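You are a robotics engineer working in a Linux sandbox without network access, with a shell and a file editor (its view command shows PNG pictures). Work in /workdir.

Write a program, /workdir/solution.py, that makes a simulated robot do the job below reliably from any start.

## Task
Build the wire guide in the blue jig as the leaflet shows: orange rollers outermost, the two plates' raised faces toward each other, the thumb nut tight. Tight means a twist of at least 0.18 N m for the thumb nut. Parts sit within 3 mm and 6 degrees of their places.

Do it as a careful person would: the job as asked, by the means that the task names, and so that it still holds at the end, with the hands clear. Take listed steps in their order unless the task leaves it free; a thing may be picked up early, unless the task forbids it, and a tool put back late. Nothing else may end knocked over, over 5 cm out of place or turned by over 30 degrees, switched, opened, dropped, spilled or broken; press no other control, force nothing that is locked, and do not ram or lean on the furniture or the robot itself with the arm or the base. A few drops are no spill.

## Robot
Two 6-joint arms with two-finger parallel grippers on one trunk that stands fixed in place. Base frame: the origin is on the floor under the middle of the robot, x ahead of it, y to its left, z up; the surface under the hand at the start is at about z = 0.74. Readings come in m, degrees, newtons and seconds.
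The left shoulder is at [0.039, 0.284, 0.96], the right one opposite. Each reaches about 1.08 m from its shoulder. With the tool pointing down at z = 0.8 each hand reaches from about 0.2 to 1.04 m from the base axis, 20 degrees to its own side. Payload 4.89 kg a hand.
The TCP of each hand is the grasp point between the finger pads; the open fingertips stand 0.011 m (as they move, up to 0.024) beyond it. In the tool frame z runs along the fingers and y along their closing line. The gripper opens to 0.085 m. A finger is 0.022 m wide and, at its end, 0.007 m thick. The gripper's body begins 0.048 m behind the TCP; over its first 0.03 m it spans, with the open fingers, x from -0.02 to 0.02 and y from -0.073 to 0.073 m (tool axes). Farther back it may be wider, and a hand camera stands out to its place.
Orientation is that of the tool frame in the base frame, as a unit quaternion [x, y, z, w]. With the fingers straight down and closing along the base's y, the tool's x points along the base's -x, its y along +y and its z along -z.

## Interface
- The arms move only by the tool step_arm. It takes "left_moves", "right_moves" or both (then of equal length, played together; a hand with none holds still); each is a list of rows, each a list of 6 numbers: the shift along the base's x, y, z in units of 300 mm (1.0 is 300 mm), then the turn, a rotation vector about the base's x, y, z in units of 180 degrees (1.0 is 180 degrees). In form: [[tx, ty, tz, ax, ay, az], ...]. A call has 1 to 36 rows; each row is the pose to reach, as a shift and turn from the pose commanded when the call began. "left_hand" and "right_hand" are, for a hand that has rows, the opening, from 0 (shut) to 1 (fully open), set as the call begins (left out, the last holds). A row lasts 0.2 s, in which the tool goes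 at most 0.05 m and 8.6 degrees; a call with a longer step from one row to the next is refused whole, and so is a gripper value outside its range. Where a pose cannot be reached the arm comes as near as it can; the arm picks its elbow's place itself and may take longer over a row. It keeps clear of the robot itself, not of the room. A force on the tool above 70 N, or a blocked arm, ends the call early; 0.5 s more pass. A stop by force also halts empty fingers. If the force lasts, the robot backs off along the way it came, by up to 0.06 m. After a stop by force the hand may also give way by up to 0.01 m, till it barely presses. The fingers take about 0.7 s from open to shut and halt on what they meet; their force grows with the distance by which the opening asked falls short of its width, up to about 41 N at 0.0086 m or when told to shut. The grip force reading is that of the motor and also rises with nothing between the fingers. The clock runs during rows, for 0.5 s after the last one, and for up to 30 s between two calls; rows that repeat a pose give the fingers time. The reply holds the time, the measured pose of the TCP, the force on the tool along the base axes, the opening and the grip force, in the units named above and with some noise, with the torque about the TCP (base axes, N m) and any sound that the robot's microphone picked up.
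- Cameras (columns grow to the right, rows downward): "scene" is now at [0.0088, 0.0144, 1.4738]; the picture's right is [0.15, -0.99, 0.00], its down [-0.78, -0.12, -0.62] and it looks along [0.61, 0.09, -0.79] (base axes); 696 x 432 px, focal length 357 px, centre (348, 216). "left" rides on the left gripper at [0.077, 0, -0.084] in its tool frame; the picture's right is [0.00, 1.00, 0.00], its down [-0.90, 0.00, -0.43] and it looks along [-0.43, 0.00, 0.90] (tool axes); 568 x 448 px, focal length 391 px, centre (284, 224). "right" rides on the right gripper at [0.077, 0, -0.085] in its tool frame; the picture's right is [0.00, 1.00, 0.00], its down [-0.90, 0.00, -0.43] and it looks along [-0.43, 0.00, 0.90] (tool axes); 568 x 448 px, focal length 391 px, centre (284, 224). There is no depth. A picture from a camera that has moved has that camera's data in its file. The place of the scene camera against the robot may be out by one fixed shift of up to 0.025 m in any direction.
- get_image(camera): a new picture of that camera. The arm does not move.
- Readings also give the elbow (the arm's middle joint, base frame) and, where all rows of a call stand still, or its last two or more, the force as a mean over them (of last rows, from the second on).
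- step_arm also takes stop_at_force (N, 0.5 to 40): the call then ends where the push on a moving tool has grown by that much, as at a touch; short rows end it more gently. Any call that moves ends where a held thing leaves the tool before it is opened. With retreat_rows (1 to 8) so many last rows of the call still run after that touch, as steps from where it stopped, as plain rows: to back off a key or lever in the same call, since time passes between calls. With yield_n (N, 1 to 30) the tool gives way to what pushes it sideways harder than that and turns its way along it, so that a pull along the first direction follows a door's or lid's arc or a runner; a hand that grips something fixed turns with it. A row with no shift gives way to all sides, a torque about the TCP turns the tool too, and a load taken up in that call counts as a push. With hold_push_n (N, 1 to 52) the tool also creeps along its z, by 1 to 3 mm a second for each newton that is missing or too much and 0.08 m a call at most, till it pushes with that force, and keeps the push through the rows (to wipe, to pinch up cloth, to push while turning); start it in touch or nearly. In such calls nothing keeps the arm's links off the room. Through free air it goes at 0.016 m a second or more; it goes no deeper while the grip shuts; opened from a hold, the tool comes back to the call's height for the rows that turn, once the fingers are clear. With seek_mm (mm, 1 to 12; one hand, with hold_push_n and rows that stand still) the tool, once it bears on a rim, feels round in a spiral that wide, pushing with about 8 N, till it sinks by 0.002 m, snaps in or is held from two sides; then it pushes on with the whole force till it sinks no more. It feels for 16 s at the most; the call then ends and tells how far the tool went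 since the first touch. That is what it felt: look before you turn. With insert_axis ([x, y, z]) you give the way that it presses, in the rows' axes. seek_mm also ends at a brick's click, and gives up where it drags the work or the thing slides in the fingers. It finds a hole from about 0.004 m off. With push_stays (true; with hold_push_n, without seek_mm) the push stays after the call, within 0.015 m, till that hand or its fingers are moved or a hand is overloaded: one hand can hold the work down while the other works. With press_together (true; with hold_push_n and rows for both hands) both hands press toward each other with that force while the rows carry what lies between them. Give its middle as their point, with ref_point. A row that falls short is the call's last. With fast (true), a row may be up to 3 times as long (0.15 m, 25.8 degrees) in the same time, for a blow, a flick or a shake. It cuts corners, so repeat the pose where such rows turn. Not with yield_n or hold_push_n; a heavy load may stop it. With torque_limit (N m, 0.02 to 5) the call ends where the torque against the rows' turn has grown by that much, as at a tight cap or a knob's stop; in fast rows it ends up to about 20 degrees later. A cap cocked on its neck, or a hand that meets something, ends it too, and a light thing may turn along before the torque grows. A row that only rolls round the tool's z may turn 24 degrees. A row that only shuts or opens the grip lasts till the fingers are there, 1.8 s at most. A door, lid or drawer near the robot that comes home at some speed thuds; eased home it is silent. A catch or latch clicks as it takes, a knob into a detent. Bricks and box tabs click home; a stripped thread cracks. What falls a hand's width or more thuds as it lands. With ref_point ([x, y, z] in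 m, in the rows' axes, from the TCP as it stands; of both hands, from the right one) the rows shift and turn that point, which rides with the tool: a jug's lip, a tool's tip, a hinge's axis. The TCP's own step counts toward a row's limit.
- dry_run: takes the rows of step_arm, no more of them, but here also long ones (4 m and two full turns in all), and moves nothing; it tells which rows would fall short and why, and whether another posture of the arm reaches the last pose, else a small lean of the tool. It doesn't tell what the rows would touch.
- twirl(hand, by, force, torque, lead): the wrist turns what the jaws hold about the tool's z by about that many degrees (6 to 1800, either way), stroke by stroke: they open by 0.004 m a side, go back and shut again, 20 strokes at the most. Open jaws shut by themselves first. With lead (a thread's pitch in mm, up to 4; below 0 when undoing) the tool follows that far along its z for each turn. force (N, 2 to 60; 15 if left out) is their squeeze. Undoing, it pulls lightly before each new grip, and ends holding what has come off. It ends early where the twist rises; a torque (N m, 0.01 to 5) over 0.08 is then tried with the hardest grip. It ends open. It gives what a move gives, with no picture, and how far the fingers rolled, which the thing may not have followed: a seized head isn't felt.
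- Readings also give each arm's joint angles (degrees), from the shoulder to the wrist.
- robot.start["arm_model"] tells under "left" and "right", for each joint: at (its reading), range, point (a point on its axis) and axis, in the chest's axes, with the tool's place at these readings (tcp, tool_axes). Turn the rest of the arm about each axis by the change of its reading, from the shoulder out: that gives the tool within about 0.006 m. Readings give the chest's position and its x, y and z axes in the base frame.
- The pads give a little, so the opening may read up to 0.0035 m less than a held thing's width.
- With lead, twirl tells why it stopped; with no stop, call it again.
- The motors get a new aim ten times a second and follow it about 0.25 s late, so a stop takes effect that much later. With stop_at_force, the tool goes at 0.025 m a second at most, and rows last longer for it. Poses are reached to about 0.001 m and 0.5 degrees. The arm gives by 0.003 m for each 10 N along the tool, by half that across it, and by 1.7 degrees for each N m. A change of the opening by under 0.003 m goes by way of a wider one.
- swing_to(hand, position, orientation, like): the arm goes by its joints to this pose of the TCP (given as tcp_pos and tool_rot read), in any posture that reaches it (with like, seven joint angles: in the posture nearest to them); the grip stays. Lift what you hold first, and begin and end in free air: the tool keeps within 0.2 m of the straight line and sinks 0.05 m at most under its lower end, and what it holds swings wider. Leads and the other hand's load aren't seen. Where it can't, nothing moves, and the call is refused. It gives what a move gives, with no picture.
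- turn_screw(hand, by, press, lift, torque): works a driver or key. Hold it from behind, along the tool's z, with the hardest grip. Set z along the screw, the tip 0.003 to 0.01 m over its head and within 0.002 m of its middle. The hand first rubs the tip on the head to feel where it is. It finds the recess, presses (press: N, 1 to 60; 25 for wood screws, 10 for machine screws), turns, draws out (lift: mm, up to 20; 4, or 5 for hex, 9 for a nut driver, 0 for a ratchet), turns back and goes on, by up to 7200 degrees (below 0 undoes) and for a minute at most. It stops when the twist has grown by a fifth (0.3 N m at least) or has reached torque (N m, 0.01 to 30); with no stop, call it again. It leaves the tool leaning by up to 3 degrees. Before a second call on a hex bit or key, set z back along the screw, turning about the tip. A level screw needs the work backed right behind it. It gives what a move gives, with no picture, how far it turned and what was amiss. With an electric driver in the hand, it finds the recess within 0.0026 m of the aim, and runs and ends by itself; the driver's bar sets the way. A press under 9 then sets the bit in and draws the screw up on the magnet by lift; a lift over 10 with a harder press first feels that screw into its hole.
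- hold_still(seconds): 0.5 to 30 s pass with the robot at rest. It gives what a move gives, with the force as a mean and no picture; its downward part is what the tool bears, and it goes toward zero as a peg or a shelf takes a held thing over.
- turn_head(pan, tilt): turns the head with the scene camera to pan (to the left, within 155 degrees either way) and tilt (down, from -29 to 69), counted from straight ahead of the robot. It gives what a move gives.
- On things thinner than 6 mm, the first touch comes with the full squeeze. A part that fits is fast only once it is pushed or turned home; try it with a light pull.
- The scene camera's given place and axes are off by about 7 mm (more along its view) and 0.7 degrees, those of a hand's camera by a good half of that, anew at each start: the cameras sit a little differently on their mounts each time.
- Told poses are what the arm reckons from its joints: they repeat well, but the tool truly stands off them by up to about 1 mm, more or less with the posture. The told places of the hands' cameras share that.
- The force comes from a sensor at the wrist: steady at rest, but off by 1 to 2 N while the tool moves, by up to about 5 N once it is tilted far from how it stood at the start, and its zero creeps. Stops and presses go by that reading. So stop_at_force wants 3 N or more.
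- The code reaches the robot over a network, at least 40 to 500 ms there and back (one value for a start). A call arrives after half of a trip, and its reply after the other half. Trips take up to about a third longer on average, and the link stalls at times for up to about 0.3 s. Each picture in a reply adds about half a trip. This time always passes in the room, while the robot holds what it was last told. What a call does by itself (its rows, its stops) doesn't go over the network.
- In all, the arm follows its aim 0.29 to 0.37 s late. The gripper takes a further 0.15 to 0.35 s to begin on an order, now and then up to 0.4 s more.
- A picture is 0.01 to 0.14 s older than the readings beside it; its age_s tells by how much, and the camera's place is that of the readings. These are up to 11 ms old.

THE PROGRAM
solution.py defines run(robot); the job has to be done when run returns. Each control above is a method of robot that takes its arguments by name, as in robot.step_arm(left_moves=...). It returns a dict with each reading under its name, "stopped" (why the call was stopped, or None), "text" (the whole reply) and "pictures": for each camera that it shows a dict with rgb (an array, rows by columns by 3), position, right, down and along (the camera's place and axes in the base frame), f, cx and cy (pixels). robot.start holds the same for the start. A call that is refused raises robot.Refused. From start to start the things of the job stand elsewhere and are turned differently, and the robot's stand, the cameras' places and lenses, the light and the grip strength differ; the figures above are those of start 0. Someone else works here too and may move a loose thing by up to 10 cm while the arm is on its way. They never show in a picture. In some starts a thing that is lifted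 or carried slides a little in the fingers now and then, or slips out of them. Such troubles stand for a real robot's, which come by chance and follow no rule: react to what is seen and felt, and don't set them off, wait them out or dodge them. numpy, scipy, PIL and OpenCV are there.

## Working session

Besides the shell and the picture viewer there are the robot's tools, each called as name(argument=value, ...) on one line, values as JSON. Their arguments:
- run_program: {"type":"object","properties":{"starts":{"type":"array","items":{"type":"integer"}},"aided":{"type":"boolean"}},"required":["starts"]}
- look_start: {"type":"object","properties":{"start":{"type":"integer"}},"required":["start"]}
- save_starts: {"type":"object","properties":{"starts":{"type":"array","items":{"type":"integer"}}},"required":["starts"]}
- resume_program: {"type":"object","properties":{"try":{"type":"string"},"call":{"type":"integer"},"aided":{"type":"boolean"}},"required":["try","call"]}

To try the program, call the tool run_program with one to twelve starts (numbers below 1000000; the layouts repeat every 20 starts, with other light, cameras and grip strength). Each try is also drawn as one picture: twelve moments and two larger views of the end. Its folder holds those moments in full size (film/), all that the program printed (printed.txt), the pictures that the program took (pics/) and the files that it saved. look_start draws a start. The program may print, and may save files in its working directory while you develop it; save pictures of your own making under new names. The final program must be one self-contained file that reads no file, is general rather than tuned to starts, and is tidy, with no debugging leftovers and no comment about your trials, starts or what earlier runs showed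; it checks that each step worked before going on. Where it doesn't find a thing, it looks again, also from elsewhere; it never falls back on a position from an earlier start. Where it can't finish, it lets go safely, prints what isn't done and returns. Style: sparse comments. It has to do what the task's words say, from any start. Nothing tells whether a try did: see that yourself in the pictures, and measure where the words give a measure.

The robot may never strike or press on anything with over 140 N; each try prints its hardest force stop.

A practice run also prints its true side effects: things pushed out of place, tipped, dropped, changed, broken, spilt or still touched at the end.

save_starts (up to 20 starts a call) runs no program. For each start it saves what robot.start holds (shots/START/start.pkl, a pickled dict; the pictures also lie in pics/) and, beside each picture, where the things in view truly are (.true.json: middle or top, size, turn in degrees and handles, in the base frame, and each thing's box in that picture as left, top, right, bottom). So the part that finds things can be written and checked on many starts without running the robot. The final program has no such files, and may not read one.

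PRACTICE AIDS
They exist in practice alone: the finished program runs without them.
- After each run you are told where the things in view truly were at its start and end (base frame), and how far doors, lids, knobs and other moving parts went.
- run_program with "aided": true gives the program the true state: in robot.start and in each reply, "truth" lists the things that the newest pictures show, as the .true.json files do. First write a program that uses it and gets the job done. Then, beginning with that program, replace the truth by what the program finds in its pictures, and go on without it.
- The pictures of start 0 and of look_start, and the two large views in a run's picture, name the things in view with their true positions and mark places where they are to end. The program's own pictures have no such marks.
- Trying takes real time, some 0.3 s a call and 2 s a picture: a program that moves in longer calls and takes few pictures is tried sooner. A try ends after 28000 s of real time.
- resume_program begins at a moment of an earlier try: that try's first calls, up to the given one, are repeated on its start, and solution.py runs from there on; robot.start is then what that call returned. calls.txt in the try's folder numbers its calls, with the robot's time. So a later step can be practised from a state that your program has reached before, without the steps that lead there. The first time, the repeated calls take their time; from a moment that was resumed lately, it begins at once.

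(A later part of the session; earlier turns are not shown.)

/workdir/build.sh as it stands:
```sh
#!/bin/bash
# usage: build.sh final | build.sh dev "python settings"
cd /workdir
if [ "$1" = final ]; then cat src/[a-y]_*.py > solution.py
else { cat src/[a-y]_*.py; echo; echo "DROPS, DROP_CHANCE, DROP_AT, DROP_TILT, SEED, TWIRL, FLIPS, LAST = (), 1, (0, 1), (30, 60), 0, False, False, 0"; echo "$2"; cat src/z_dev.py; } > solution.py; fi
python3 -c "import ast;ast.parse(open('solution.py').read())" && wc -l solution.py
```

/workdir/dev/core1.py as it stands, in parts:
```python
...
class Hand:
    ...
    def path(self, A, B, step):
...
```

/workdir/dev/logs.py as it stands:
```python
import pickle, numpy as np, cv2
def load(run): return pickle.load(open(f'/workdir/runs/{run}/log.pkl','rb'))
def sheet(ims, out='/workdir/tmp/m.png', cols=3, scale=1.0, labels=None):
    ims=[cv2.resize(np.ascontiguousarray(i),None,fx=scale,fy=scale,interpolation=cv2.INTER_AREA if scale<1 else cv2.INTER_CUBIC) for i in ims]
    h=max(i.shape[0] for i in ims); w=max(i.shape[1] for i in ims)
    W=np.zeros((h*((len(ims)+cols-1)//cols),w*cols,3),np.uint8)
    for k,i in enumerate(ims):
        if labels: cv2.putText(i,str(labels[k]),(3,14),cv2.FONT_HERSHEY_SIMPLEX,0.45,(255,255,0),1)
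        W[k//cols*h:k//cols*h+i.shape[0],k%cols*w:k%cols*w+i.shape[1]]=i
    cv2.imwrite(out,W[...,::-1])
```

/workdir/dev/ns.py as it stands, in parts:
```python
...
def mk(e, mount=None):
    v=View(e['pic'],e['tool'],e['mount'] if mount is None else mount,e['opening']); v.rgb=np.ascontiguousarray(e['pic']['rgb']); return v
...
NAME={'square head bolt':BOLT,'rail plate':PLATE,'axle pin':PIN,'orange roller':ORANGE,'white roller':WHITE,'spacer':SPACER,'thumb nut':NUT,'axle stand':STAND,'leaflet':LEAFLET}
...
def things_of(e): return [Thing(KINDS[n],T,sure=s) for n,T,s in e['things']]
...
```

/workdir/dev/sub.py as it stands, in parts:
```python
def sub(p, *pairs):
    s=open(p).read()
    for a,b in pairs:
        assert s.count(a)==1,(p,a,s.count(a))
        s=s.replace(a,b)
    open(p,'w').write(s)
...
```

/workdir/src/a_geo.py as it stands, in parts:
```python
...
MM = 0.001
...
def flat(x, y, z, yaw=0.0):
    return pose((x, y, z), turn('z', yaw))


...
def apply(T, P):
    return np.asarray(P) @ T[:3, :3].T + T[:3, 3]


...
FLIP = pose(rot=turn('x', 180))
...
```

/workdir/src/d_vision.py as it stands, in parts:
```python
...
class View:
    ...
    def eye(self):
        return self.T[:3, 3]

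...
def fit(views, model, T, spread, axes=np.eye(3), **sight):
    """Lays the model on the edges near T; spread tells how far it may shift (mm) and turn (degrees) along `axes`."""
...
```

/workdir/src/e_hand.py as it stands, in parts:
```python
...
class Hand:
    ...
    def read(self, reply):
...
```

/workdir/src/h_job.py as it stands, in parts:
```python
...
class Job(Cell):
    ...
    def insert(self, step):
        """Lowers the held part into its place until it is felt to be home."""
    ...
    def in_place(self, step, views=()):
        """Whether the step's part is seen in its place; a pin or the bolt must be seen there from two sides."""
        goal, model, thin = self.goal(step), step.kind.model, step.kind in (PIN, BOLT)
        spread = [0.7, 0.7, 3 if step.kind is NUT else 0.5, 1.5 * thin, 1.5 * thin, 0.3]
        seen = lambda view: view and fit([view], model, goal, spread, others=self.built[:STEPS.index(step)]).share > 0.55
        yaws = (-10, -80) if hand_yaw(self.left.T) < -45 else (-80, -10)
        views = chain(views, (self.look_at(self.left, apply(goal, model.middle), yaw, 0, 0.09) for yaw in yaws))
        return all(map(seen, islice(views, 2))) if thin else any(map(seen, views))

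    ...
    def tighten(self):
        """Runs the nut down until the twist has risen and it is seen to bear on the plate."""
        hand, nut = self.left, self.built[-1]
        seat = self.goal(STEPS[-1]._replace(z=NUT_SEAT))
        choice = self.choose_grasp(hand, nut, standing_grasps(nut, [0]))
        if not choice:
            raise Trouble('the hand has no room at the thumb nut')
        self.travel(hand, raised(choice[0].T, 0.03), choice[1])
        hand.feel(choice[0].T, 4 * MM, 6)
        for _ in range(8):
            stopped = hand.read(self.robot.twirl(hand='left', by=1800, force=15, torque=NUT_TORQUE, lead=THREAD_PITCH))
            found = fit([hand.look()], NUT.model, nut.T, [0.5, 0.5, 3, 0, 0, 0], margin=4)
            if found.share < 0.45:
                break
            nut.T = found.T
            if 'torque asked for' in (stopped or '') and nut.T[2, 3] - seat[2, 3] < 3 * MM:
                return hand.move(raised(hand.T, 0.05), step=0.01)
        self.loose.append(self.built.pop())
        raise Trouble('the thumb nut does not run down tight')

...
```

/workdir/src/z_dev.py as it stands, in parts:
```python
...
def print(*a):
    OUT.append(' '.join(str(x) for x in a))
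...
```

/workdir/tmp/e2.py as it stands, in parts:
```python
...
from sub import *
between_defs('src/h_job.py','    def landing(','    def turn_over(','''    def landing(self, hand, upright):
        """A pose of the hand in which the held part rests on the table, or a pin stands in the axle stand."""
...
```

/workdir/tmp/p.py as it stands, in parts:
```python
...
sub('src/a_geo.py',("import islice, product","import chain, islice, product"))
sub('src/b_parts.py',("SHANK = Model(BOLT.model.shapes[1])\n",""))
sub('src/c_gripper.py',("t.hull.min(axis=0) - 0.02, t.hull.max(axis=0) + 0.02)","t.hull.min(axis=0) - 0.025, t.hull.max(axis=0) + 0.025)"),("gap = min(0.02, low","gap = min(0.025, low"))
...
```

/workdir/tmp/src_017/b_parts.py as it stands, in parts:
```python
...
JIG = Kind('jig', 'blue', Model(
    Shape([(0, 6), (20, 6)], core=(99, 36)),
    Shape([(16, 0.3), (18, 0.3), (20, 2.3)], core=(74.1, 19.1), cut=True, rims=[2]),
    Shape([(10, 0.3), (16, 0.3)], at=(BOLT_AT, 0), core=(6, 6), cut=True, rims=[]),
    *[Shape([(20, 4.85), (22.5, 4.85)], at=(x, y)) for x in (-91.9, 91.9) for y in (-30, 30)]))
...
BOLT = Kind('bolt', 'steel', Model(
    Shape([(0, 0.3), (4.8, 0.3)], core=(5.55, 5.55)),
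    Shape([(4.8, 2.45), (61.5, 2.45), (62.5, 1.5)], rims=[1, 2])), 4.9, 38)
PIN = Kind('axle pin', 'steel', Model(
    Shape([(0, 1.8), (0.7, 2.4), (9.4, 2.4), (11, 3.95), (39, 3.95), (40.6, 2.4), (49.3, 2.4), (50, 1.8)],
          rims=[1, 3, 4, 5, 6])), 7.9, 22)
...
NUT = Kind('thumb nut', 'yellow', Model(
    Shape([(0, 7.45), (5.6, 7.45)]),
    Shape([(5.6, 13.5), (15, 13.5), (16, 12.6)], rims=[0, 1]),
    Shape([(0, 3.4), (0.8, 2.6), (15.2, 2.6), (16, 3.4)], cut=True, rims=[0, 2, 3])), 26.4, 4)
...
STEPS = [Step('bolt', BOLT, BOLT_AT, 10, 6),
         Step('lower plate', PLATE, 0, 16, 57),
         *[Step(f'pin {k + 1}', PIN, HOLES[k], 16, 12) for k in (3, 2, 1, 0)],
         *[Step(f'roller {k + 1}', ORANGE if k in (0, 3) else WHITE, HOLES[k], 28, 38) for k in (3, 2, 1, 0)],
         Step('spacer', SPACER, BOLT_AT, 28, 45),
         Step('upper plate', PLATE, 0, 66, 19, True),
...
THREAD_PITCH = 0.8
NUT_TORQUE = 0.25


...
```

View /workdir/runs/019_start14/film.png

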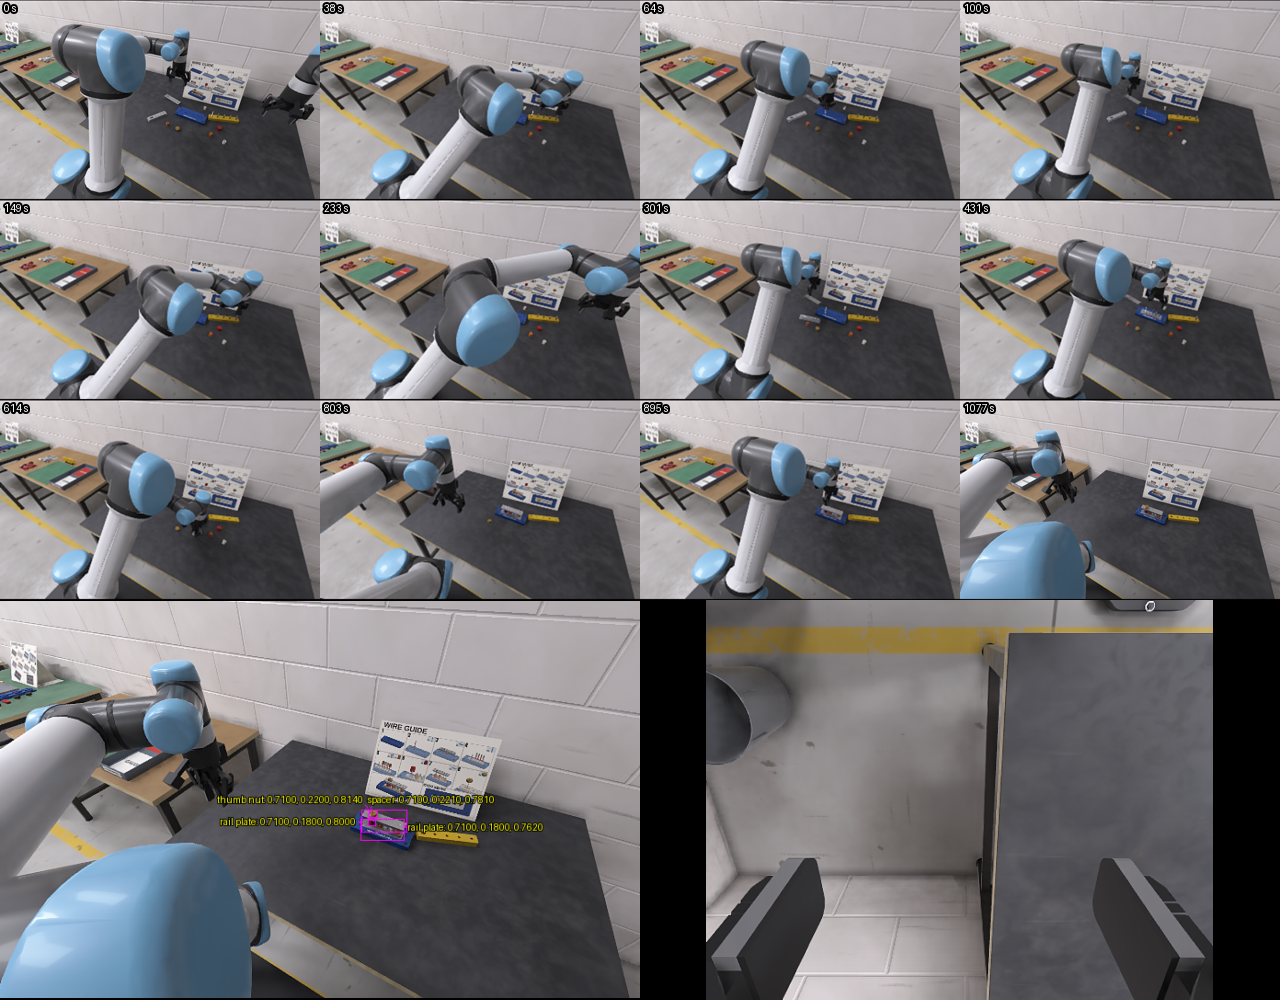

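```bash
cd /workdir; tail -12 runs/019_start12/calls.txt | cut -c1-200; cat > tmp/t4.py <<'E'
import sys; sys.path.insert(0,'/workdir/dev')
from ns import *
res={}
for d in sorted(glob.glob('runs/01[3789]_*')):
    if not os.path.exists(d+'/log.pkl'): continue
    L=load(d[5:])
    for n,e in enumerate(L):
        if e['tag'] not in ('put','in_place') or e['step']>=len(STEPS): continue
        e=dict(e,pic=dict(e['pic'],rgb=cv2.imdecode(e['pic']['rgb'],1))); v=mk(e); ts=things_of(e)
        step=STEPS[e['step']]; jig=[t for t in ts if t.kind is JIG][0]
        goal=jig.T @ flat(step.x * MM, 0, step.z * MM) @ (FLIP if step.flipped else np.eye(4))
        thin=step.kind in (PIN,BOLT); built=ts[3:3+e['step']]
        spread = [0.7, 0.7, 3 if step.kind is NUT else 0.5, 1.5 * thin, 1.5 * thin, 0.3]
        f=fit([v],step.kind.model,goal,spread,others=built)
        c=apply(goal,step.kind.model.middle)
        there=any(NAME[t['name']] is step.kind and np.linalg.norm(t['centre']-c)<0.0045 for ee in L[max(0,n-1):n+2] if ee['tag'] in ('put','in_place') for t in ee['truth'])
        res.setdefault((step.name if thin else step.kind.name,e['tag'],there),[]).append((round(float(f.share),2),d[5:],n))
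for k in sorted(res):
    a=sorted(res[k]); s=[x[0] for x in a]
    print(k,len(a),'min',s[:4],'median',np.median(s),'max',s[-3:], a[0][1:] if k[2] else a[-1][1:])
E
python3 tmp/t4.py
```

```text
327 533.5 s get_image
328 534.2 s dry_run
329 536.5 s step_arm
330 539.2 s step_arm
331 605.3 s twirl
332 605.6 s get_image
333 669.8 s twirl
334 670.0 s get_image
335 709.5 s twirl
336 709.7 s get_image
337 712.2 s step_arm
338 715.5 s step_arm
('bolt', 'in_place', False) 22 min [0.13, 0.13, 0.14, 0.16] median 0.195 max [0.25, 0.33, 0.33] ('017_start19', 45)
('bolt', 'in_place', True) 22 min [0.81, 0.88, 0.88, 0.9] median 0.93 max [0.96, 0.96, 0.97] ('017_start13', 14)
('bolt', 'put', False) 5 min [0.17, 0.2, 0.25, 0.34] median 0.25 max [0.25, 0.34, 0.79] ('017_start19', 27)
('bolt', 'put', True) 28 min [0.84, 0.86, 0.87, 0.87] median 0.905 max [0.97, 0.97, 0.98] ('013_start16', 13)
('orange roller', 'put', True) 30 min [0.8, 0.81, 0.83, 0.83] median 0.89 max [0.93, 0.93, 0.93] ('013_start1', 45)
('pin 1', 'in_place', False) 5 min [0.15, 0.29, 0.33, 0.34] median 0.33 max [0.33, 0.34, 0.59] ('017_start11', 110)
('pin 1', 'in_place', True) 18 min [0.58, 0.65, 0.69, 0.7] median 0.75 max [0.84, 0.89, 0.9] ('019_start7', 48)
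('pin 1', 'put', True) 21 min [0.5, 0.55, 0.57, 0.58] median 0.69 max [0.85, 0.86, 0.92] ('017_start5', 207)
('pin 2', 'in_place', False) 5 min [0.12, 0.19, 0.22, 0.26] median 0.22 max [0.22, 0.26, 0.28] ('017_start19', 163)
('pin 2', 'in_place', True) 20 min [0.41, 0.55, 0.65, 0.69] median 0.75 max [0.81, 0.84, 0.88] ('017_start13', 86)
('pin 2', 'put', True) 22 min [0.47, 0.49, 0.56, 0.57] median 0.655 max [0.82, 0.84, 0.92] ('013_start1', 34)
('pin 3', 'in_place', False) 4 min [0.17, 0.25, 0.29, 0.34] median 0.27 max [0.25, 0.29, 0.34] ('017_start8', 187)
('pin 3', 'in_place', True) 18 min [0.7, 0.72, 0.74, 0.74] median 0.805 max [0.87, 0.88, 0.97] ('019_start17', 52)
('pin 3', 'put', True) 22 min [0.54, 0.55, 0.56, 0.59] median 0.675 max [0.76, 0.79, 0.89] ('013_start1', 30)
('pin 4', 'in_place', False) 12 min [0.15, 0.19, 0.2, 0.21] median 0.22 max [0.26, 0.32, 0.38] ('017_start10', 75)
('pin 4', 'in_place', True) 21 min [0.61, 0.68, 0.71, 0.73] median 0.78 max [0.83, 0.85, 0.87] ('019_start7', 29)
('pin 4', 'put', True) 26 min [0.6, 0.61, 0.63, 0.64] median 0.735 max [0.9, 0.92, 0.95] ('019_start4', 46)
('rail plate', 'in_place', False) 10 min [0.22, 0.23, 0.24, 0.24] median 0.3 max [0.37, 0.37, 0.39] ('019_start17', 24)
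('rail plate', 'put', True) 42 min [0.7, 0.71, 0.76, 0.79] median 0.89 max [0.94, 0.94, 0.95] ('013_start1', 24)
('spacer', 'put', True) 15 min [0.77, 0.79, 0.79, 0.8] median 0.83 max [0.9, 0.91, 0.94] ('019_start4', 100)
('thumb nut', 'in_place', False) 6 min [0.16, 0.24, 0.25, 0.26] median 0.255 max [0.26, 0.28, 0.28] ('019_start6', 126)
('thumb nut', 'put', True) 10 min [0.85, 0.85, 0.89, 0.89] median 0.91 max [0.94, 0.94, 0.94] ('019_start1', 106)
('white roller', 'put', True) 30 min [0.8, 0.81, 0.82, 0.83] median 0.895 max [0.93, 0.95, 0.96] ('019_start4', 94)
```

```bash
cd /workdir; cat > solution.py <<'E'
import numpy as np
def run(robot):
    def step(deg, **k):
        r = robot.step_arm(left_moves=[[0,0,0,0,0,deg/180]]*3, **k)
        return r
    r = step(0, left_hand=0); r = step(0)
    m0 = r['left_moment'][2]; print('grip', r['left_opening'], r['left_gripper_force'], r['left_moment'])
    out = []
    for k in range(14):
        r = step(-0.7); out.append(round(r['left_moment'][2] - m0, 3))
        if abs(out[-1]) > 0.33: break
    print('tightening way', out)
    step(0, left_hand=0.45); r = step(0, left_hand=0); r = step(0); m0 = r['left_moment'][2]
    out = []
    for k in range(24):
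        r = step(0.7); out.append(round(r['left_moment'][2] - m0, 3))
    print('undoing way', out)
E
echo
```

```text
(no output)
```

resume_program(try="019_start12", call=336)

```text
start 12: the program ran to its end; ended at 776 s after 43 calls; force stops 0; side effects: guide nut is still touched; picture: runs/020_start12/film.png
truly, at the start (base frame, m): square head bolt middle [0.645, -0.008, 0.783], turned -91.0 degrees; rail plate middle [0.468, 0.316, 0.746], turned -78.0 degrees; rail plate middle [0.574, 0.33, 0.746], turned -80.0 degrees; orange roller middle [0.729, 0.177, 0.752], turned -68.0 degrees; axle pin middle [0.644, -0.088, 0.769], turned -91.0 degrees; white roller middle [0.478, 0.03, 0.752], turned 108.0 degrees; axle pin middle [0.643, -0.128, 0.769], turned -91.0 degrees; white roller middle [0.716, 0.041, 0.752], turned 140.0 degrees; axle pin middle [0.643, -0.168, 0.769], turned -91.0 degrees; orange roller middle [0.372, -0.06, 0.752], turned -57.0 degrees; spacer middle [0.434, 0.002, 0.753], turned -153.0 degrees; thumb nut middle [0.808, -0.234, 0.748], turned -136.0 degrees; leaflet middle [0.862, 0.046, 0.873], turned -92.0 degrees; axle stand middle [0.644, -0.088, 0.75], turned -91.0 degrees
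truly, at the end (base frame, m): rail plate middle [0.61, 0.13, 0.762], turned -90.0 degrees; rail plate middle [0.61, 0.13, 0.8], turned -90.0 degrees; axle pin middle [0.61, 0.096, 0.781], turned -137.0 degrees; axle pin middle [0.61, 0.118, 0.781], turned -138.0 degrees; axle pin middle [0.61, 0.138, 0.781], turned -138.0 degrees; spacer middle [0.61, 0.171, 0.781], turned 163.0 degrees; thumb nut middle [0.61, 0.17, 0.814], turned 110.0 degrees; leaflet middle [0.862, 0.046, 0.873], turned -92.0 degrees; axle stand middle [0.644, -0.089, 0.75], turned -91.0 degrees
grip 0.026 25.4 [0.23, 0.05, -0.03]
tightening way [0.13, 0.15, 0.17, 0.19, 0.22, 0.24, 0.26, 0.26, 0.26, 0.27, 0.28, 0.29, 0.33, 0.31]
undoing way [-0.04, -0.08, -0.09, -0.13, -0.17, -0.18, -0.18, -0.23, -0.19, -0.19, -0.21, -0.23, -0.23, -0.26, -0.2, -0.19, -0.23, -0.22, -0.25, -0.17, -0.24, -0.16, -0.18, -0.24]
```

```bash
cd /workdir; cat > solution.py <<'E'
def run(robot):
    for tq in (0.25, 0.3, 0.35, 0.42, 0.5, 0.6):
        r = robot.twirl(hand='left', by=200, force=15, torque=tq, lead=0.8)
        print(tq, r['stopped'], [l for l in r['text'].split('\n') if not l.startswith(('t:', 'left', 'right', 'chest', 'head', 'stopped'))])
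E
echo
```

```text
(no output)
```

resume_program(try="019_start12", call=336)

```text
start 12: the program ran to its end; ended at 819 s after 6 calls; force stops 0; side effects: none; picture: runs/021_start12/film.png
truly, at the start (base frame, m): square head bolt middle [0.645, -0.008, 0.783], turned -91.0 degrees; rail plate middle [0.468, 0.316, 0.746], turned -78.0 degrees; rail plate middle [0.574, 0.33, 0.746], turned -80.0 degrees; orange roller middle [0.729, 0.177, 0.752], turned -68.0 degrees; axle pin middle [0.644, -0.088, 0.769], turned -91.0 degrees; white roller middle [0.478, 0.03, 0.752], turned 108.0 degrees; axle pin middle [0.643, -0.128, 0.769], turned -91.0 degrees; white roller middle [0.716, 0.041, 0.752], turned 140.0 degrees; axle pin middle [0.643, -0.168, 0.769], turned -91.0 degrees; orange roller middle [0.372, -0.06, 0.752], turned -57.0 degrees; spacer middle [0.434, 0.002, 0.753], turned -153.0 degrees; thumb nut middle [0.808, -0.234, 0.748], turned -136.0 degrees; leaflet middle [0.862, 0.046, 0.873], turned -92.0 degrees; axle stand middle [0.644, -0.088, 0.75], turned -91.0 degrees
truly, at the end (base frame, m): rail plate middle [0.61, 0.13, 0.762], turned -90.0 degrees; rail plate middle [0.61, 0.13, 0.8], turned -91.0 degrees; axle pin middle [0.61, 0.096, 0.781], turned -137.0 degrees; axle pin middle [0.61, 0.118, 0.781], turned -139.0 degrees; axle pin middle [0.61, 0.138, 0.781], turned -138.0 degrees; spacer middle [0.61, 0.171, 0.781], turned 162.0 degrees; thumb nut middle [0.61, 0.171, 0.814], turned 92.0 degrees; leaflet middle [0.862, 0.046, 0.873], turned -92.0 degrees; axle stand middle [0.644, -0.089, 0.75], turned -91.0 degrees
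0.25 the twist at the wrist rose to the torque asked for ['fingers rolled: 0.0', 'strokes: 2']
0.3 the twist at the wrist rose to the torque asked for ['fingers rolled: 0.0', 'strokes: 2']
0.35 the twist at the wrist rose to the torque asked for ['fingers rolled: 34.0', 'strokes: 2']
0.42 None ['fingers rolled: 200.0', 'strokes: 2']
0.5 None ['fingers rolled: 200.0', 'strokes: 2']
0.6 None ['fingers rolled: 200.0', 'strokes: 3']
```

```bash
cd /workdir; cat > tmp/e4.py <<'E'
import sys; sys.path.insert(0,'/workdir/dev')
from sub import *
sub('src/b_parts.py',('NUT_TORQUE = 0.25\n','# N m, one for each round of twirling; the later ones are for a grip that slips at the first\nNUT_TORQUES = (0.3,) * 4 + (0.22,) * 3\n'))
sub('src/h_job.py',('''        for _ in range(8):
            stopped = hand.read(self.robot.twirl(hand='left', by=1800, force=15, torque=NUT_TORQUE, lead=THREAD_PITCH))''',
'''        for torque in NUT_TORQUES:
            stopped = hand.read(self.robot.twirl(hand='left', by=1800, force=15, torque=torque, lead=THREAD_PITCH))'''),
('''others=self.built[:STEPS.index(step)]).share > 0.55
''','''others=self.built[:STEPS.index(step)]).share > enough
'''),
('''        seen = lambda view: view and fit(''','''        enough = 0.45 if step.kind is PIN else 0.55
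        seen = lambda view: view and fit('''))
E
python3 tmp/e4.py; ./build.sh dev "DROPS=('bolt','pin','roller','spacer','thumb','lower','upper'); DROP_CHANCE=0.3; DROP_AT=(0.85,1); DROP_TILT=(0,10); SEED=3; TWIRL=True"
```

```text
1486 solution.py
```

run_program(starts=[0,5,8,10,11,13,15,16,18,19], aided=true)

```text
start 0: the program ran to its end; ended at 962 s after 513 calls; force stops 0; side effects: none; picture: runs/022_start0/film.png
truly, at the start (base frame, m): square head bolt middle [0.741, -0.061, 0.783], turned -82.0 degrees; rail plate middle [0.48, 0.072, 0.746], turned -39.0 degrees; rail plate middle [0.68, 0.378, 0.746], turned -86.0 degrees; axle pin middle [0.746, -0.101, 0.769], turned -82.0 degrees; orange roller middle [0.631, -0.194, 0.752], turned 94.0 degrees; white roller middle [0.611, 0.244, 0.752], turned 40.0 degrees; axle pin middle [0.758, -0.18, 0.769], turned -82.0 degrees; white roller middle [0.762, 0.13, 0.752], turned -55.0 degrees; axle pin middle [0.764, -0.219, 0.769], turned -82.0 degrees; orange roller middle [0.795, 0.059, 0.752], turned 30.0 degrees; spacer middle [0.552, -0.173, 0.753], turned -125.0 degrees; thumb nut middle [0.831, -0.184, 0.748], turned -77.0 degrees; leaflet middle [0.94, 0.086, 0.873], turned -94.0 degrees; axle stand middle [0.752, -0.14, 0.75], turned -82.0 degrees
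truly, at the end (base frame, m): rail plate middle [0.66, 0.13, 0.762], turned -90.0 degrees; rail plate middle [0.66, 0.13, 0.8], turned -90.0 degrees; orange roller middle [0.66, 0.138, 0.78], turned 50.0 degrees; axle pin middle [0.66, 0.096, 0.781], turned 35.0 degrees; axle pin middle [0.66, 0.118, 0.781], turned -126.0 degrees; white roller middle [0.66, 0.097, 0.78], turned -85.0 degrees; axle pin middle [0.66, 0.138, 0.781], turned -127.0 degrees; spacer middle [0.66, 0.171, 0.781], turned 163.0 degrees; thumb nut middle [0.66, 0.171, 0.814], turned -175.0 degrees
The wire guide is built and the thumb nut is tight.

start 5: the program ran to its end; ended at 1027 s after 527 calls; force stops 0; side effects: none; picture: runs/022_start5/film.png
truly, at the start (base frame, m): square head bolt middle [0.637, -0.115, 0.783], turned -101.0 degrees; rail plate middle [0.451, 0.286, 0.746], turned -84.0 degrees; rail plate middle [0.687, 0.282, 0.746], turned -110.0 degrees; axle pin middle [0.63, -0.155, 0.769], turned -101.0 degrees; orange roller middle [0.686, -0.096, 0.752], turned -38.0 degrees; axle pin middle [0.623, -0.194, 0.769], turned -101.0 degrees; white roller middle [0.528, 0.195, 0.752], turned -6.0 degrees; axle pin middle [0.615, -0.233, 0.769], turned -101.0 degrees; white roller middle [0.833, -0.113, 0.752], turned -106.0 degrees; axle pin middle [0.608, -0.272, 0.769], turned -101.0 degrees; orange roller middle [0.381, -0.109, 0.752], turned 52.0 degrees; spacer middle [0.538, -0.132, 0.753], turned 165.0 degrees; thumb nut middle [0.73, 0.169, 0.748], turned 177.0 degrees; leaflet middle [0.892, 0.155, 0.873], turned -94.0 degrees; axle stand middle [0.623, -0.194, 0.75], turned -101.0 degrees
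truly, at the end (base frame, m): rail plate middle [0.61, 0.08, 0.762], turned -90.0 degrees; rail plate middle [0.61, 0.08, 0.8], turned -90.0 degrees; axle pin middle [0.61, 0.068, 0.781], turned -74.0 degrees; axle pin middle [0.61, 0.088, 0.781], turned -146.0 degrees; spacer middle [0.61, 0.121, 0.781], turned -20.0 degrees; thumb nut middle [0.61, 0.121, 0.814], turned 63.0 degrees
The wire guide is built and the thumb nut is tight.

start 8: the program ran to its end; ended at 2026 s after 961 calls; force stops 0; side effects: none; picture: runs/022_start8/film.png
truly, at the start (base frame, m): square head bolt middle [0.776, 0.081, 0.783], turned -90.0 degrees; rail plate middle [0.558, 0.231, 0.746], turned 159.0 degrees; rail plate middle [0.667, 0.459, 0.746], turned -75.0 degrees; axle pin middle [0.776, 0.041, 0.769], turned -90.0 degrees; orange roller middle [0.727, 0.076, 0.752], turned -74.0 degrees; axle pin middle [0.776, 0.001, 0.769], turned -90.0 degrees; white roller middle [0.764, -0.162, 0.752], turned -144.0 degrees; white roller middle [0.85, 0.048, 0.752], turned 172.0 degrees; axle pin middle [0.776, -0.079, 0.769], turned -90.0 degrees; orange roller middle [0.718, 0.009, 0.752], turned 108.0 degrees; spacer middle [0.863, -0.065, 0.753], turned 164.0 degrees; thumb nut middle [0.797, 0.265, 0.748], turned -163.0 degrees; axle stand middle [0.776, 0.001, 0.75], turned -90.0 degrees; leaflet middle [0.956, 0.308, 0.873], turned -92.0 degrees
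truly, at the end (base frame, m): rail plate middle [0.71, 0.23, 0.762], turned -90.0 degrees; rail plate middle [0.71, 0.23, 0.8], turned -90.0 degrees; axle pin middle [0.71, 0.196, 0.781], turned -138.0 degrees; axle pin middle [0.71, 0.218, 0.781], turned -140.0 degrees; axle pin middle [0.71, 0.238, 0.781], turned 160.0 degrees; spacer middle [0.71, 0.271, 0.781], turned 124.0 degrees; thumb nut middle [0.71, 0.27, 0.814], turned 164.0 degrees
The wire guide is built and the thumb nut is tight.

start 10: the program ran to its end; ended at 1297 s after 712 calls; force stops 0; side effects: none; picture: runs/022_start10/film.png
truly, at the start (base frame, m): square head bolt middle [0.766, -0.019, 0.783], turned -89.0 degrees; rail plate middle [0.552, 0.415, 0.746], turned 147.0 degrees; rail plate middle [0.78, 0.393, 0.746], turned -116.0 degrees; axle pin middle [0.766, -0.059, 0.769], turned -89.0 degrees; orange roller middle [0.795, 0.151, 0.752], turned 103.0 degrees; axle pin middle [0.767, -0.099, 0.769], turned -89.0 degrees; white roller middle [0.622, -0.086, 0.752], turned -159.0 degrees; axle pin middle [0.767, -0.139, 0.769], turned -89.0 degrees; white roller middle [0.813, -0.035, 0.752], turned 127.0 degrees; axle pin middle [0.767, -0.179, 0.769], turned -89.0 degrees; orange roller middle [0.811, -0.206, 0.752], turned 95.0 degrees; spacer middle [0.776, 0.087, 0.753], turned 132.0 degrees; thumb nut middle [0.561, 0.192, 0.748], turned 106.0 degrees; axle stand middle [0.767, -0.099, 0.75], turned -89.0 degrees
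truly, at the end (base frame, m): rail plate middle [0.71, 0.18, 0.762], turned -90.0 degrees; rail plate middle [0.71, 0.18, 0.8], turned -90.0 degrees; axle pin middle [0.71, 0.188, 0.781], turned 156.0 degrees; spacer middle [0.71, 0.22, 0.781], turned 24.0 degrees; thumb nut middle [0.71, 0.221, 0.814], turned -3.0 degrees
The wire guide is built and the thumb nut is tight.

start 11: the program ran to its end; ended at 918 s after 437 calls; force stops 0; side effects: none; picture: runs/022_start11/film.png
truly, at the start (base frame, m): square head bolt middle [0.615, 0.029, 0.783], turned -77.0 degrees; rail plate middle [0.52, 0.35, 0.746], turned -128.0 degrees; rail plate middle [0.667, 0.371, 0.746], turned -64.0 degrees; axle pin middle [0.624, -0.01, 0.769], turned -77.0 degrees; orange roller middle [0.675, 0.175, 0.752], turned -61.0 degrees; white roller middle [0.517, 0.083, 0.752], turned -155.0 degrees; white roller middle [0.502, -0.055, 0.752], turned -110.0 degrees; axle pin middle [0.65, -0.127, 0.769], turned -77.0 degrees; orange roller middle [0.688, -0.196, 0.752], turned 103.0 degrees; spacer middle [0.722, -0.076, 0.753], turned -99.0 degrees; thumb nut middle [0.641, -0.245, 0.748], turned -133.0 degrees; axle stand middle [0.633, -0.049, 0.75], turned -77.0 degrees; leaflet middle [0.877, 0.168, 0.873], turned -95.0 degrees
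truly, at the end (base frame, m): rail plate middle [0.61, 0.18, 0.762], turned -90.0 degrees; rail plate middle [0.61, 0.18, 0.8], turned -90.0 degrees; axle pin middle [0.61, 0.146, 0.781], turned -121.0 degrees; axle pin middle [0.61, 0.168, 0.781], turned -117.0 degrees; axle pin middle [0.61, 0.188, 0.781], turned -120.0 degrees; spacer middle [0.61, 0.221, 0.781], turned -136.0 degrees; thumb nut middle [0.61, 0.221, 0.814], turned 121.0 degrees
The wire guide is built and the thumb nut is tight.

start 13: the program ran to its end; ended at 1166 s after 615 calls; force stops 0; side effects: none; picture: runs/022_start13/film.png
truly, at the start (base frame, m): square head bolt middle [0.61, 0.079, 0.783], turned -93.0 degrees; rail plate middle [0.429, 0.448, 0.746], turned -47.0 degrees; rail plate middle [0.571, 0.481, 0.746], turned -68.0 degrees; axle pin middle [0.608, 0.039, 0.769], turned -93.0 degrees; orange roller middle [0.714, 0.278, 0.752], turned 53.0 degrees; axle pin middle [0.606, -0.001, 0.769], turned -93.0 degrees; white roller middle [0.376, 0.215, 0.752], turned 75.0 degrees; axle pin middle [0.604, -0.04, 0.769], turned -93.0 degrees; white roller middle [0.693, 0.159, 0.752], turned -5.0 degrees; axle pin middle [0.602, -0.08, 0.769], turned -93.0 degrees; orange roller middle [0.682, -0.071, 0.752], turned 126.0 degrees; spacer middle [0.482, 0.263, 0.753], turned -25.0 degrees; thumb nut middle [0.515, -0.035, 0.748], turned -48.0 degrees; leaflet middle [0.871, 0.275, 0.873], turned -94.0 degrees; axle stand middle [0.606, -0.001, 0.75], turned -93.0 degrees
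truly, at the end (base frame, m): rail plate middle [0.61, 0.23, 0.762], turned -90.0 degrees; rail plate middle [0.61, 0.23, 0.8], turned -90.0 degrees; axle pin middle [0.61, 0.196, 0.781], turned -11.0 degrees; axle pin middle [0.61, 0.218, 0.781], turned -144.0 degrees; axle pin middle [0.61, 0.238, 0.781], turned -137.0 degrees; spacer middle [0.611, 0.271, 0.781], turned -70.0 degrees; thumb nut middle [0.61, 0.27, 0.814], turned -162.0 degrees
The wire guide is built and the thumb nut is tight.

start 15: the program ran to its end; ended at 944 s after 579 calls; force stops 0; side effects: none; picture: runs/022_start15/film.png
truly, at the start (base frame, m): square head bolt middle [0.831, -0.07, 0.783], turned -107.0 degrees; rail plate middle [0.547, 0.235, 0.746], turned -90.0 degrees; rail plate middle [0.627, 0.357, 0.746], turned -105.0 degrees; axle pin middle [0.819, -0.108, 0.769], turned -107.0 degrees; orange roller middle [0.848, 0.171, 0.752], turned -38.0 degrees; axle pin middle [0.808, -0.146, 0.769], turned -107.0 degrees; white roller middle [0.623, -0.278, 0.752], turned -104.0 degrees; axle pin middle [0.796, -0.185, 0.769], turned -107.0 degrees; white roller middle [0.741, -0.002, 0.752], turned 108.0 degrees; axle pin middle [0.784, -0.223, 0.769], turned -107.0 degrees; orange roller middle [0.608, -0.099, 0.752], turned 13.0 degrees; spacer middle [0.658, -0.057, 0.753], turned -49.0 degrees; thumb nut middle [0.781, 0.092, 0.748], turned 167.0 degrees; axle stand middle [0.808, -0.146, 0.75], turned -107.0 degrees; leaflet middle [0.991, 0.055, 0.873], turned -89.0 degrees
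truly, at the end (base frame, m): square head bolt middle [0.71, 0.171, 0.781], turned -90.0 degrees; rail plate middle [0.71, 0.13, 0.762], turned -90.0 degrees; rail plate middle [0.627, 0.357, 0.746], turned -105.0 degrees; orange roller middle [0.71, 0.075, 0.78], turned -89.0 degrees; white roller middle [0.71, 0.118, 0.78], turned -146.0 degrees; axle pin middle [0.71, 0.118, 0.781], turned -151.0 degrees; white roller middle [0.71, 0.096, 0.78], turned 68.0 degrees; axle pin middle [0.71, 0.138, 0.781], turned -150.0 degrees; orange roller middle [0.71, 0.138, 0.78], turned -30.0 degrees; spacer middle [0.64, 0.203, 0.752], turned 177.0 degrees; thumb nut middle [0.781, 0.092, 0.748], turned 167.0 degrees
Stopped: the fingers met something on the way to the spacer. Not done: spacer, upper plate, thumb nut, tightening.

start 16: the program ran to its end; ended at 1282 s after 777 calls; force stops 0; side effects: none; picture: runs/022_start16/film.png
truly, at the start (base frame, m): square head bolt middle [0.667, -0.067, 0.783], turned -87.0 degrees; rail plate middle [0.378, 0.255, 0.746], turned 47.0 degrees; rail plate middle [0.539, 0.396, 0.746], turned -109.0 degrees; axle pin middle [0.669, -0.107, 0.769], turned -87.0 degrees; orange roller middle [0.696, 0.22, 0.752], turned -38.0 degrees; axle pin middle [0.671, -0.147, 0.769], turned -87.0 degrees; white roller middle [0.492, 0.165, 0.752], turned -176.0 degrees; axle pin middle [0.674, -0.187, 0.769], turned -87.0 degrees; white roller middle [0.533, 0.236, 0.752], turned -169.0 degrees; axle pin middle [0.676, -0.227, 0.769], turned -87.0 degrees; orange roller middle [0.47, -0.005, 0.752], turned 157.0 degrees; spacer middle [0.742, -0.214, 0.753], turned -141.0 degrees; thumb nut middle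 [0.564, -0.19, 0.748], turned 80.0 degrees; axle stand middle [0.671, -0.147, 0.75], turned -87.0 degrees; leaflet middle [0.862, 0.184, 0.873], turned -86.0 degrees
truly, at the end (base frame, m): square head bolt middle [0.61, 0.17, 0.781], turned 0.0 degrees; rail plate middle [0.61, 0.13, 0.762], turned -90.0 degrees; rail plate middle [0.539, 0.396, 0.746], turned -109.0 degrees; axle pin middle [0.61, 0.075, 0.781], turned -130.0 degrees; orange roller middle [0.696, 0.22, 0.752], turned -38.0 degrees; axle pin middle [0.61, 0.096, 0.781], turned 15.0 degrees; white roller middle [0.475, 0.344, 0.749], turned 167.0 degrees; axle pin middle [0.61, 0.118, 0.781], turned -132.0 degrees; white roller middle [0.533, 0.236, 0.752], turned -169.0 degrees; axle pin middle [0.616, 0.102, 0.793], turned -143.0 degrees; orange roller middle [0.47, -0.005, 0.752], turned 157.0 degrees; spacer middle [0.742, -0.214, 0.753], turned -141.0 degrees; thumb nut middle [0.564, -0.19, 0.748], turned 80.0 degrees
Stopped: one axle pin is missing. Not done: pin 1, roller 4, roller 3, roller 2, roller 1, spacer, upper plate, thumb nut, tightening.

start 18: the program ran to its end; ended at 1544 s after 841 calls; force stops 0; side effects: none; picture: runs/022_start18/film.png
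truly, at the start (base frame, m): square head bolt middle [0.736, -0.021, 0.783], turned -106.0 degrees; rail plate middle [0.576, 0.324, 0.746], turned -161.0 degrees; rail plate middle [0.75, 0.422, 0.746], turned -57.0 degrees; axle pin middle [0.725, -0.059, 0.769], turned -106.0 degrees; orange roller middle [0.664, 0.166, 0.752], turned -126.0 degrees; axle pin middle [0.714, -0.098, 0.769], turned -106.0 degrees; white roller middle [0.807, -0.126, 0.752], turned -81.0 degrees; axle pin middle [0.703, -0.136, 0.769], turned -106.0 degrees; white roller middle [0.816, -0.065, 0.752], turned -95.0 degrees; axle pin middle [0.692, -0.175, 0.769], turned -106.0 degrees; orange roller middle [0.702, 0.044, 0.752], turned -147.0 degrees; spacer middle [0.899, -0.238, 0.753], turned 106.0 degrees; thumb nut middle [0.839, 0.14, 0.748], turned 13.0 degrees; axle stand middle [0.714, -0.098, 0.75], turned -106.0 degrees
truly, at the end (base frame, m): rail plate middle [0.76, 0.18, 0.762], turned -90.0 degrees; rail plate middle [0.76, 0.18, 0.8], turned -90.0 degrees; axle pin middle [0.76, 0.168, 0.781], turned 158.0 degrees; axle pin middle [0.76, 0.188, 0.781], turned -176.0 degrees; spacer middle [0.76, 0.221, 0.781], turned 54.0 degrees; thumb nut middle [0.76, 0.221, 0.814], turned 20.0 degrees
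The wire guide is built and the thumb nut is tight.

start 19: the program ran to its end; ended at 727 s after 384 calls; force stops 0; side effects: none; picture: runs/022_start19/film.png
truly, at the start (base frame, m): square head bolt middle [0.756, -0.045, 0.783], turned -83.0 degrees; rail plate middle [0.504, 0.256, 0.746], turned 173.0 degrees; rail plate middle [0.755, 0.365, 0.746], turned -90.0 degrees; axle pin middle [0.76, -0.085, 0.769], turned -83.0 degrees; orange roller middle [0.521, -0.206, 0.752], turned 131.0 degrees; axle pin middle [0.765, -0.125, 0.769], turned -83.0 degrees; white roller middle [0.767, 0.163, 0.752], turned 168.0 degrees; axle pin middle [0.77, -0.164, 0.769], turned -83.0 degrees; white roller middle [0.592, -0.013, 0.752], turned -141.0 degrees; axle pin middle [0.775, -0.204, 0.769], turned -83.0 degrees; orange roller middle [0.512, -0.14, 0.752], turned 86.0 degrees; spacer middle [0.633, -0.091, 0.753], turned 166.0 degrees; thumb nut middle [0.521, 0.116, 0.748], turned -70.0 degrees; axle stand middle [0.765, -0.125, 0.75], turned -83.0 degrees; leaflet middle [0.926, 0.091, 0.873], turned -96.0 degrees
truly, at the end (base frame, m): square head bolt middle [0.66, 0.171, 0.781], turned 0.0 degrees; rail plate middle [0.593, 0.179, 0.746], turned -95.0 degrees; rail plate middle [0.755, 0.365, 0.746], turned -90.0 degrees; orange roller middle [0.521, -0.206, 0.752], turned 131.0 degrees; white roller middle [0.767, 0.163, 0.752], turned 168.0 degrees; white roller middle [0.592, -0.013, 0.752], turned -141.0 degrees; orange roller middle [0.512, -0.14, 0.752], turned 86.0 degrees; spacer middle [0.633, -0.091, 0.753], turned 166.0 degrees; thumb nut middle [0.521, 0.116, 0.748], turned -70.0 degrees
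Stopped: neither hand can get at the rail plate. Not done: lower plate, pin 4, pin 3, pin 2, pin 1, roller 4, roller 3, roller 2, roller 1, spacer, upper plate, thumb nut, tightening.
```

```bash
cd /workdir && ls && wc -l src/* && cat build.sh && cat dev/brief.sh
```

```text
build.sh
dev
pics
runs
shots
solution.py
src
start0
tmp
  166 src/a_geo.py
   77 src/b_parts.py
   57 src/c_gripper.py
  357 src/d_vision.py
  117 src/e_hand.py
   67 src/f_grasps.py
  215 src/g_cell.py
  309 src/h_job.py
  118 src/z_dev.py
 1483 total
#!/bin/bash
# usage: build.sh final | build.sh dev "python settings"
cd /workdir
if [ "$1" = final ]; then cat src/[a-y]_*.py > solution.py
else { cat src/[a-y]_*.py; echo; echo "DROPS, DROP_CHANCE, DROP_AT, DROP_TILT, SEED, TWIRL, FLIPS, LAST = (), 1, (0, 1), (30, 60), 0, False, False, 0"; echo "$2"; cat src/z_dev.py; } > solution.py; fi
python3 -c "import ast;ast.parse(open('solution.py').read())" && wc -l solution.py
#!/bin/bash
# brief.sh RUN starts... : print the log without the routine lines
r=$1; shift
for s in "$@"; do echo "== $s"; python3 - /workdir/runs/${r}_start$s/out.txt <<'P'
import sys,re
L=open(sys.argv[1]).read().split('\n'); out=[]; hot=0
for l in L:
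    routine=re.match(r'\s+(place #\d+ True|pick left True|hold #\d+ same|insert|in_place #\d+ .* True|cal )',l)
    if not routine: hot=1
    if l.startswith('  in_place') and l.endswith('True'):
        if hot: out.append(l)
        hot=0; continue
    if hot: out.append(l.replace("'rail plate'","P").replace("'orange roller'","O").replace("'white roller'","W").replace("'spacer'","S").replace("'thumb nut'","N").replace('; the commanded pose is now the measured one',''))
print('\n'.join(x[:210] for x in out if x))
P
done
```

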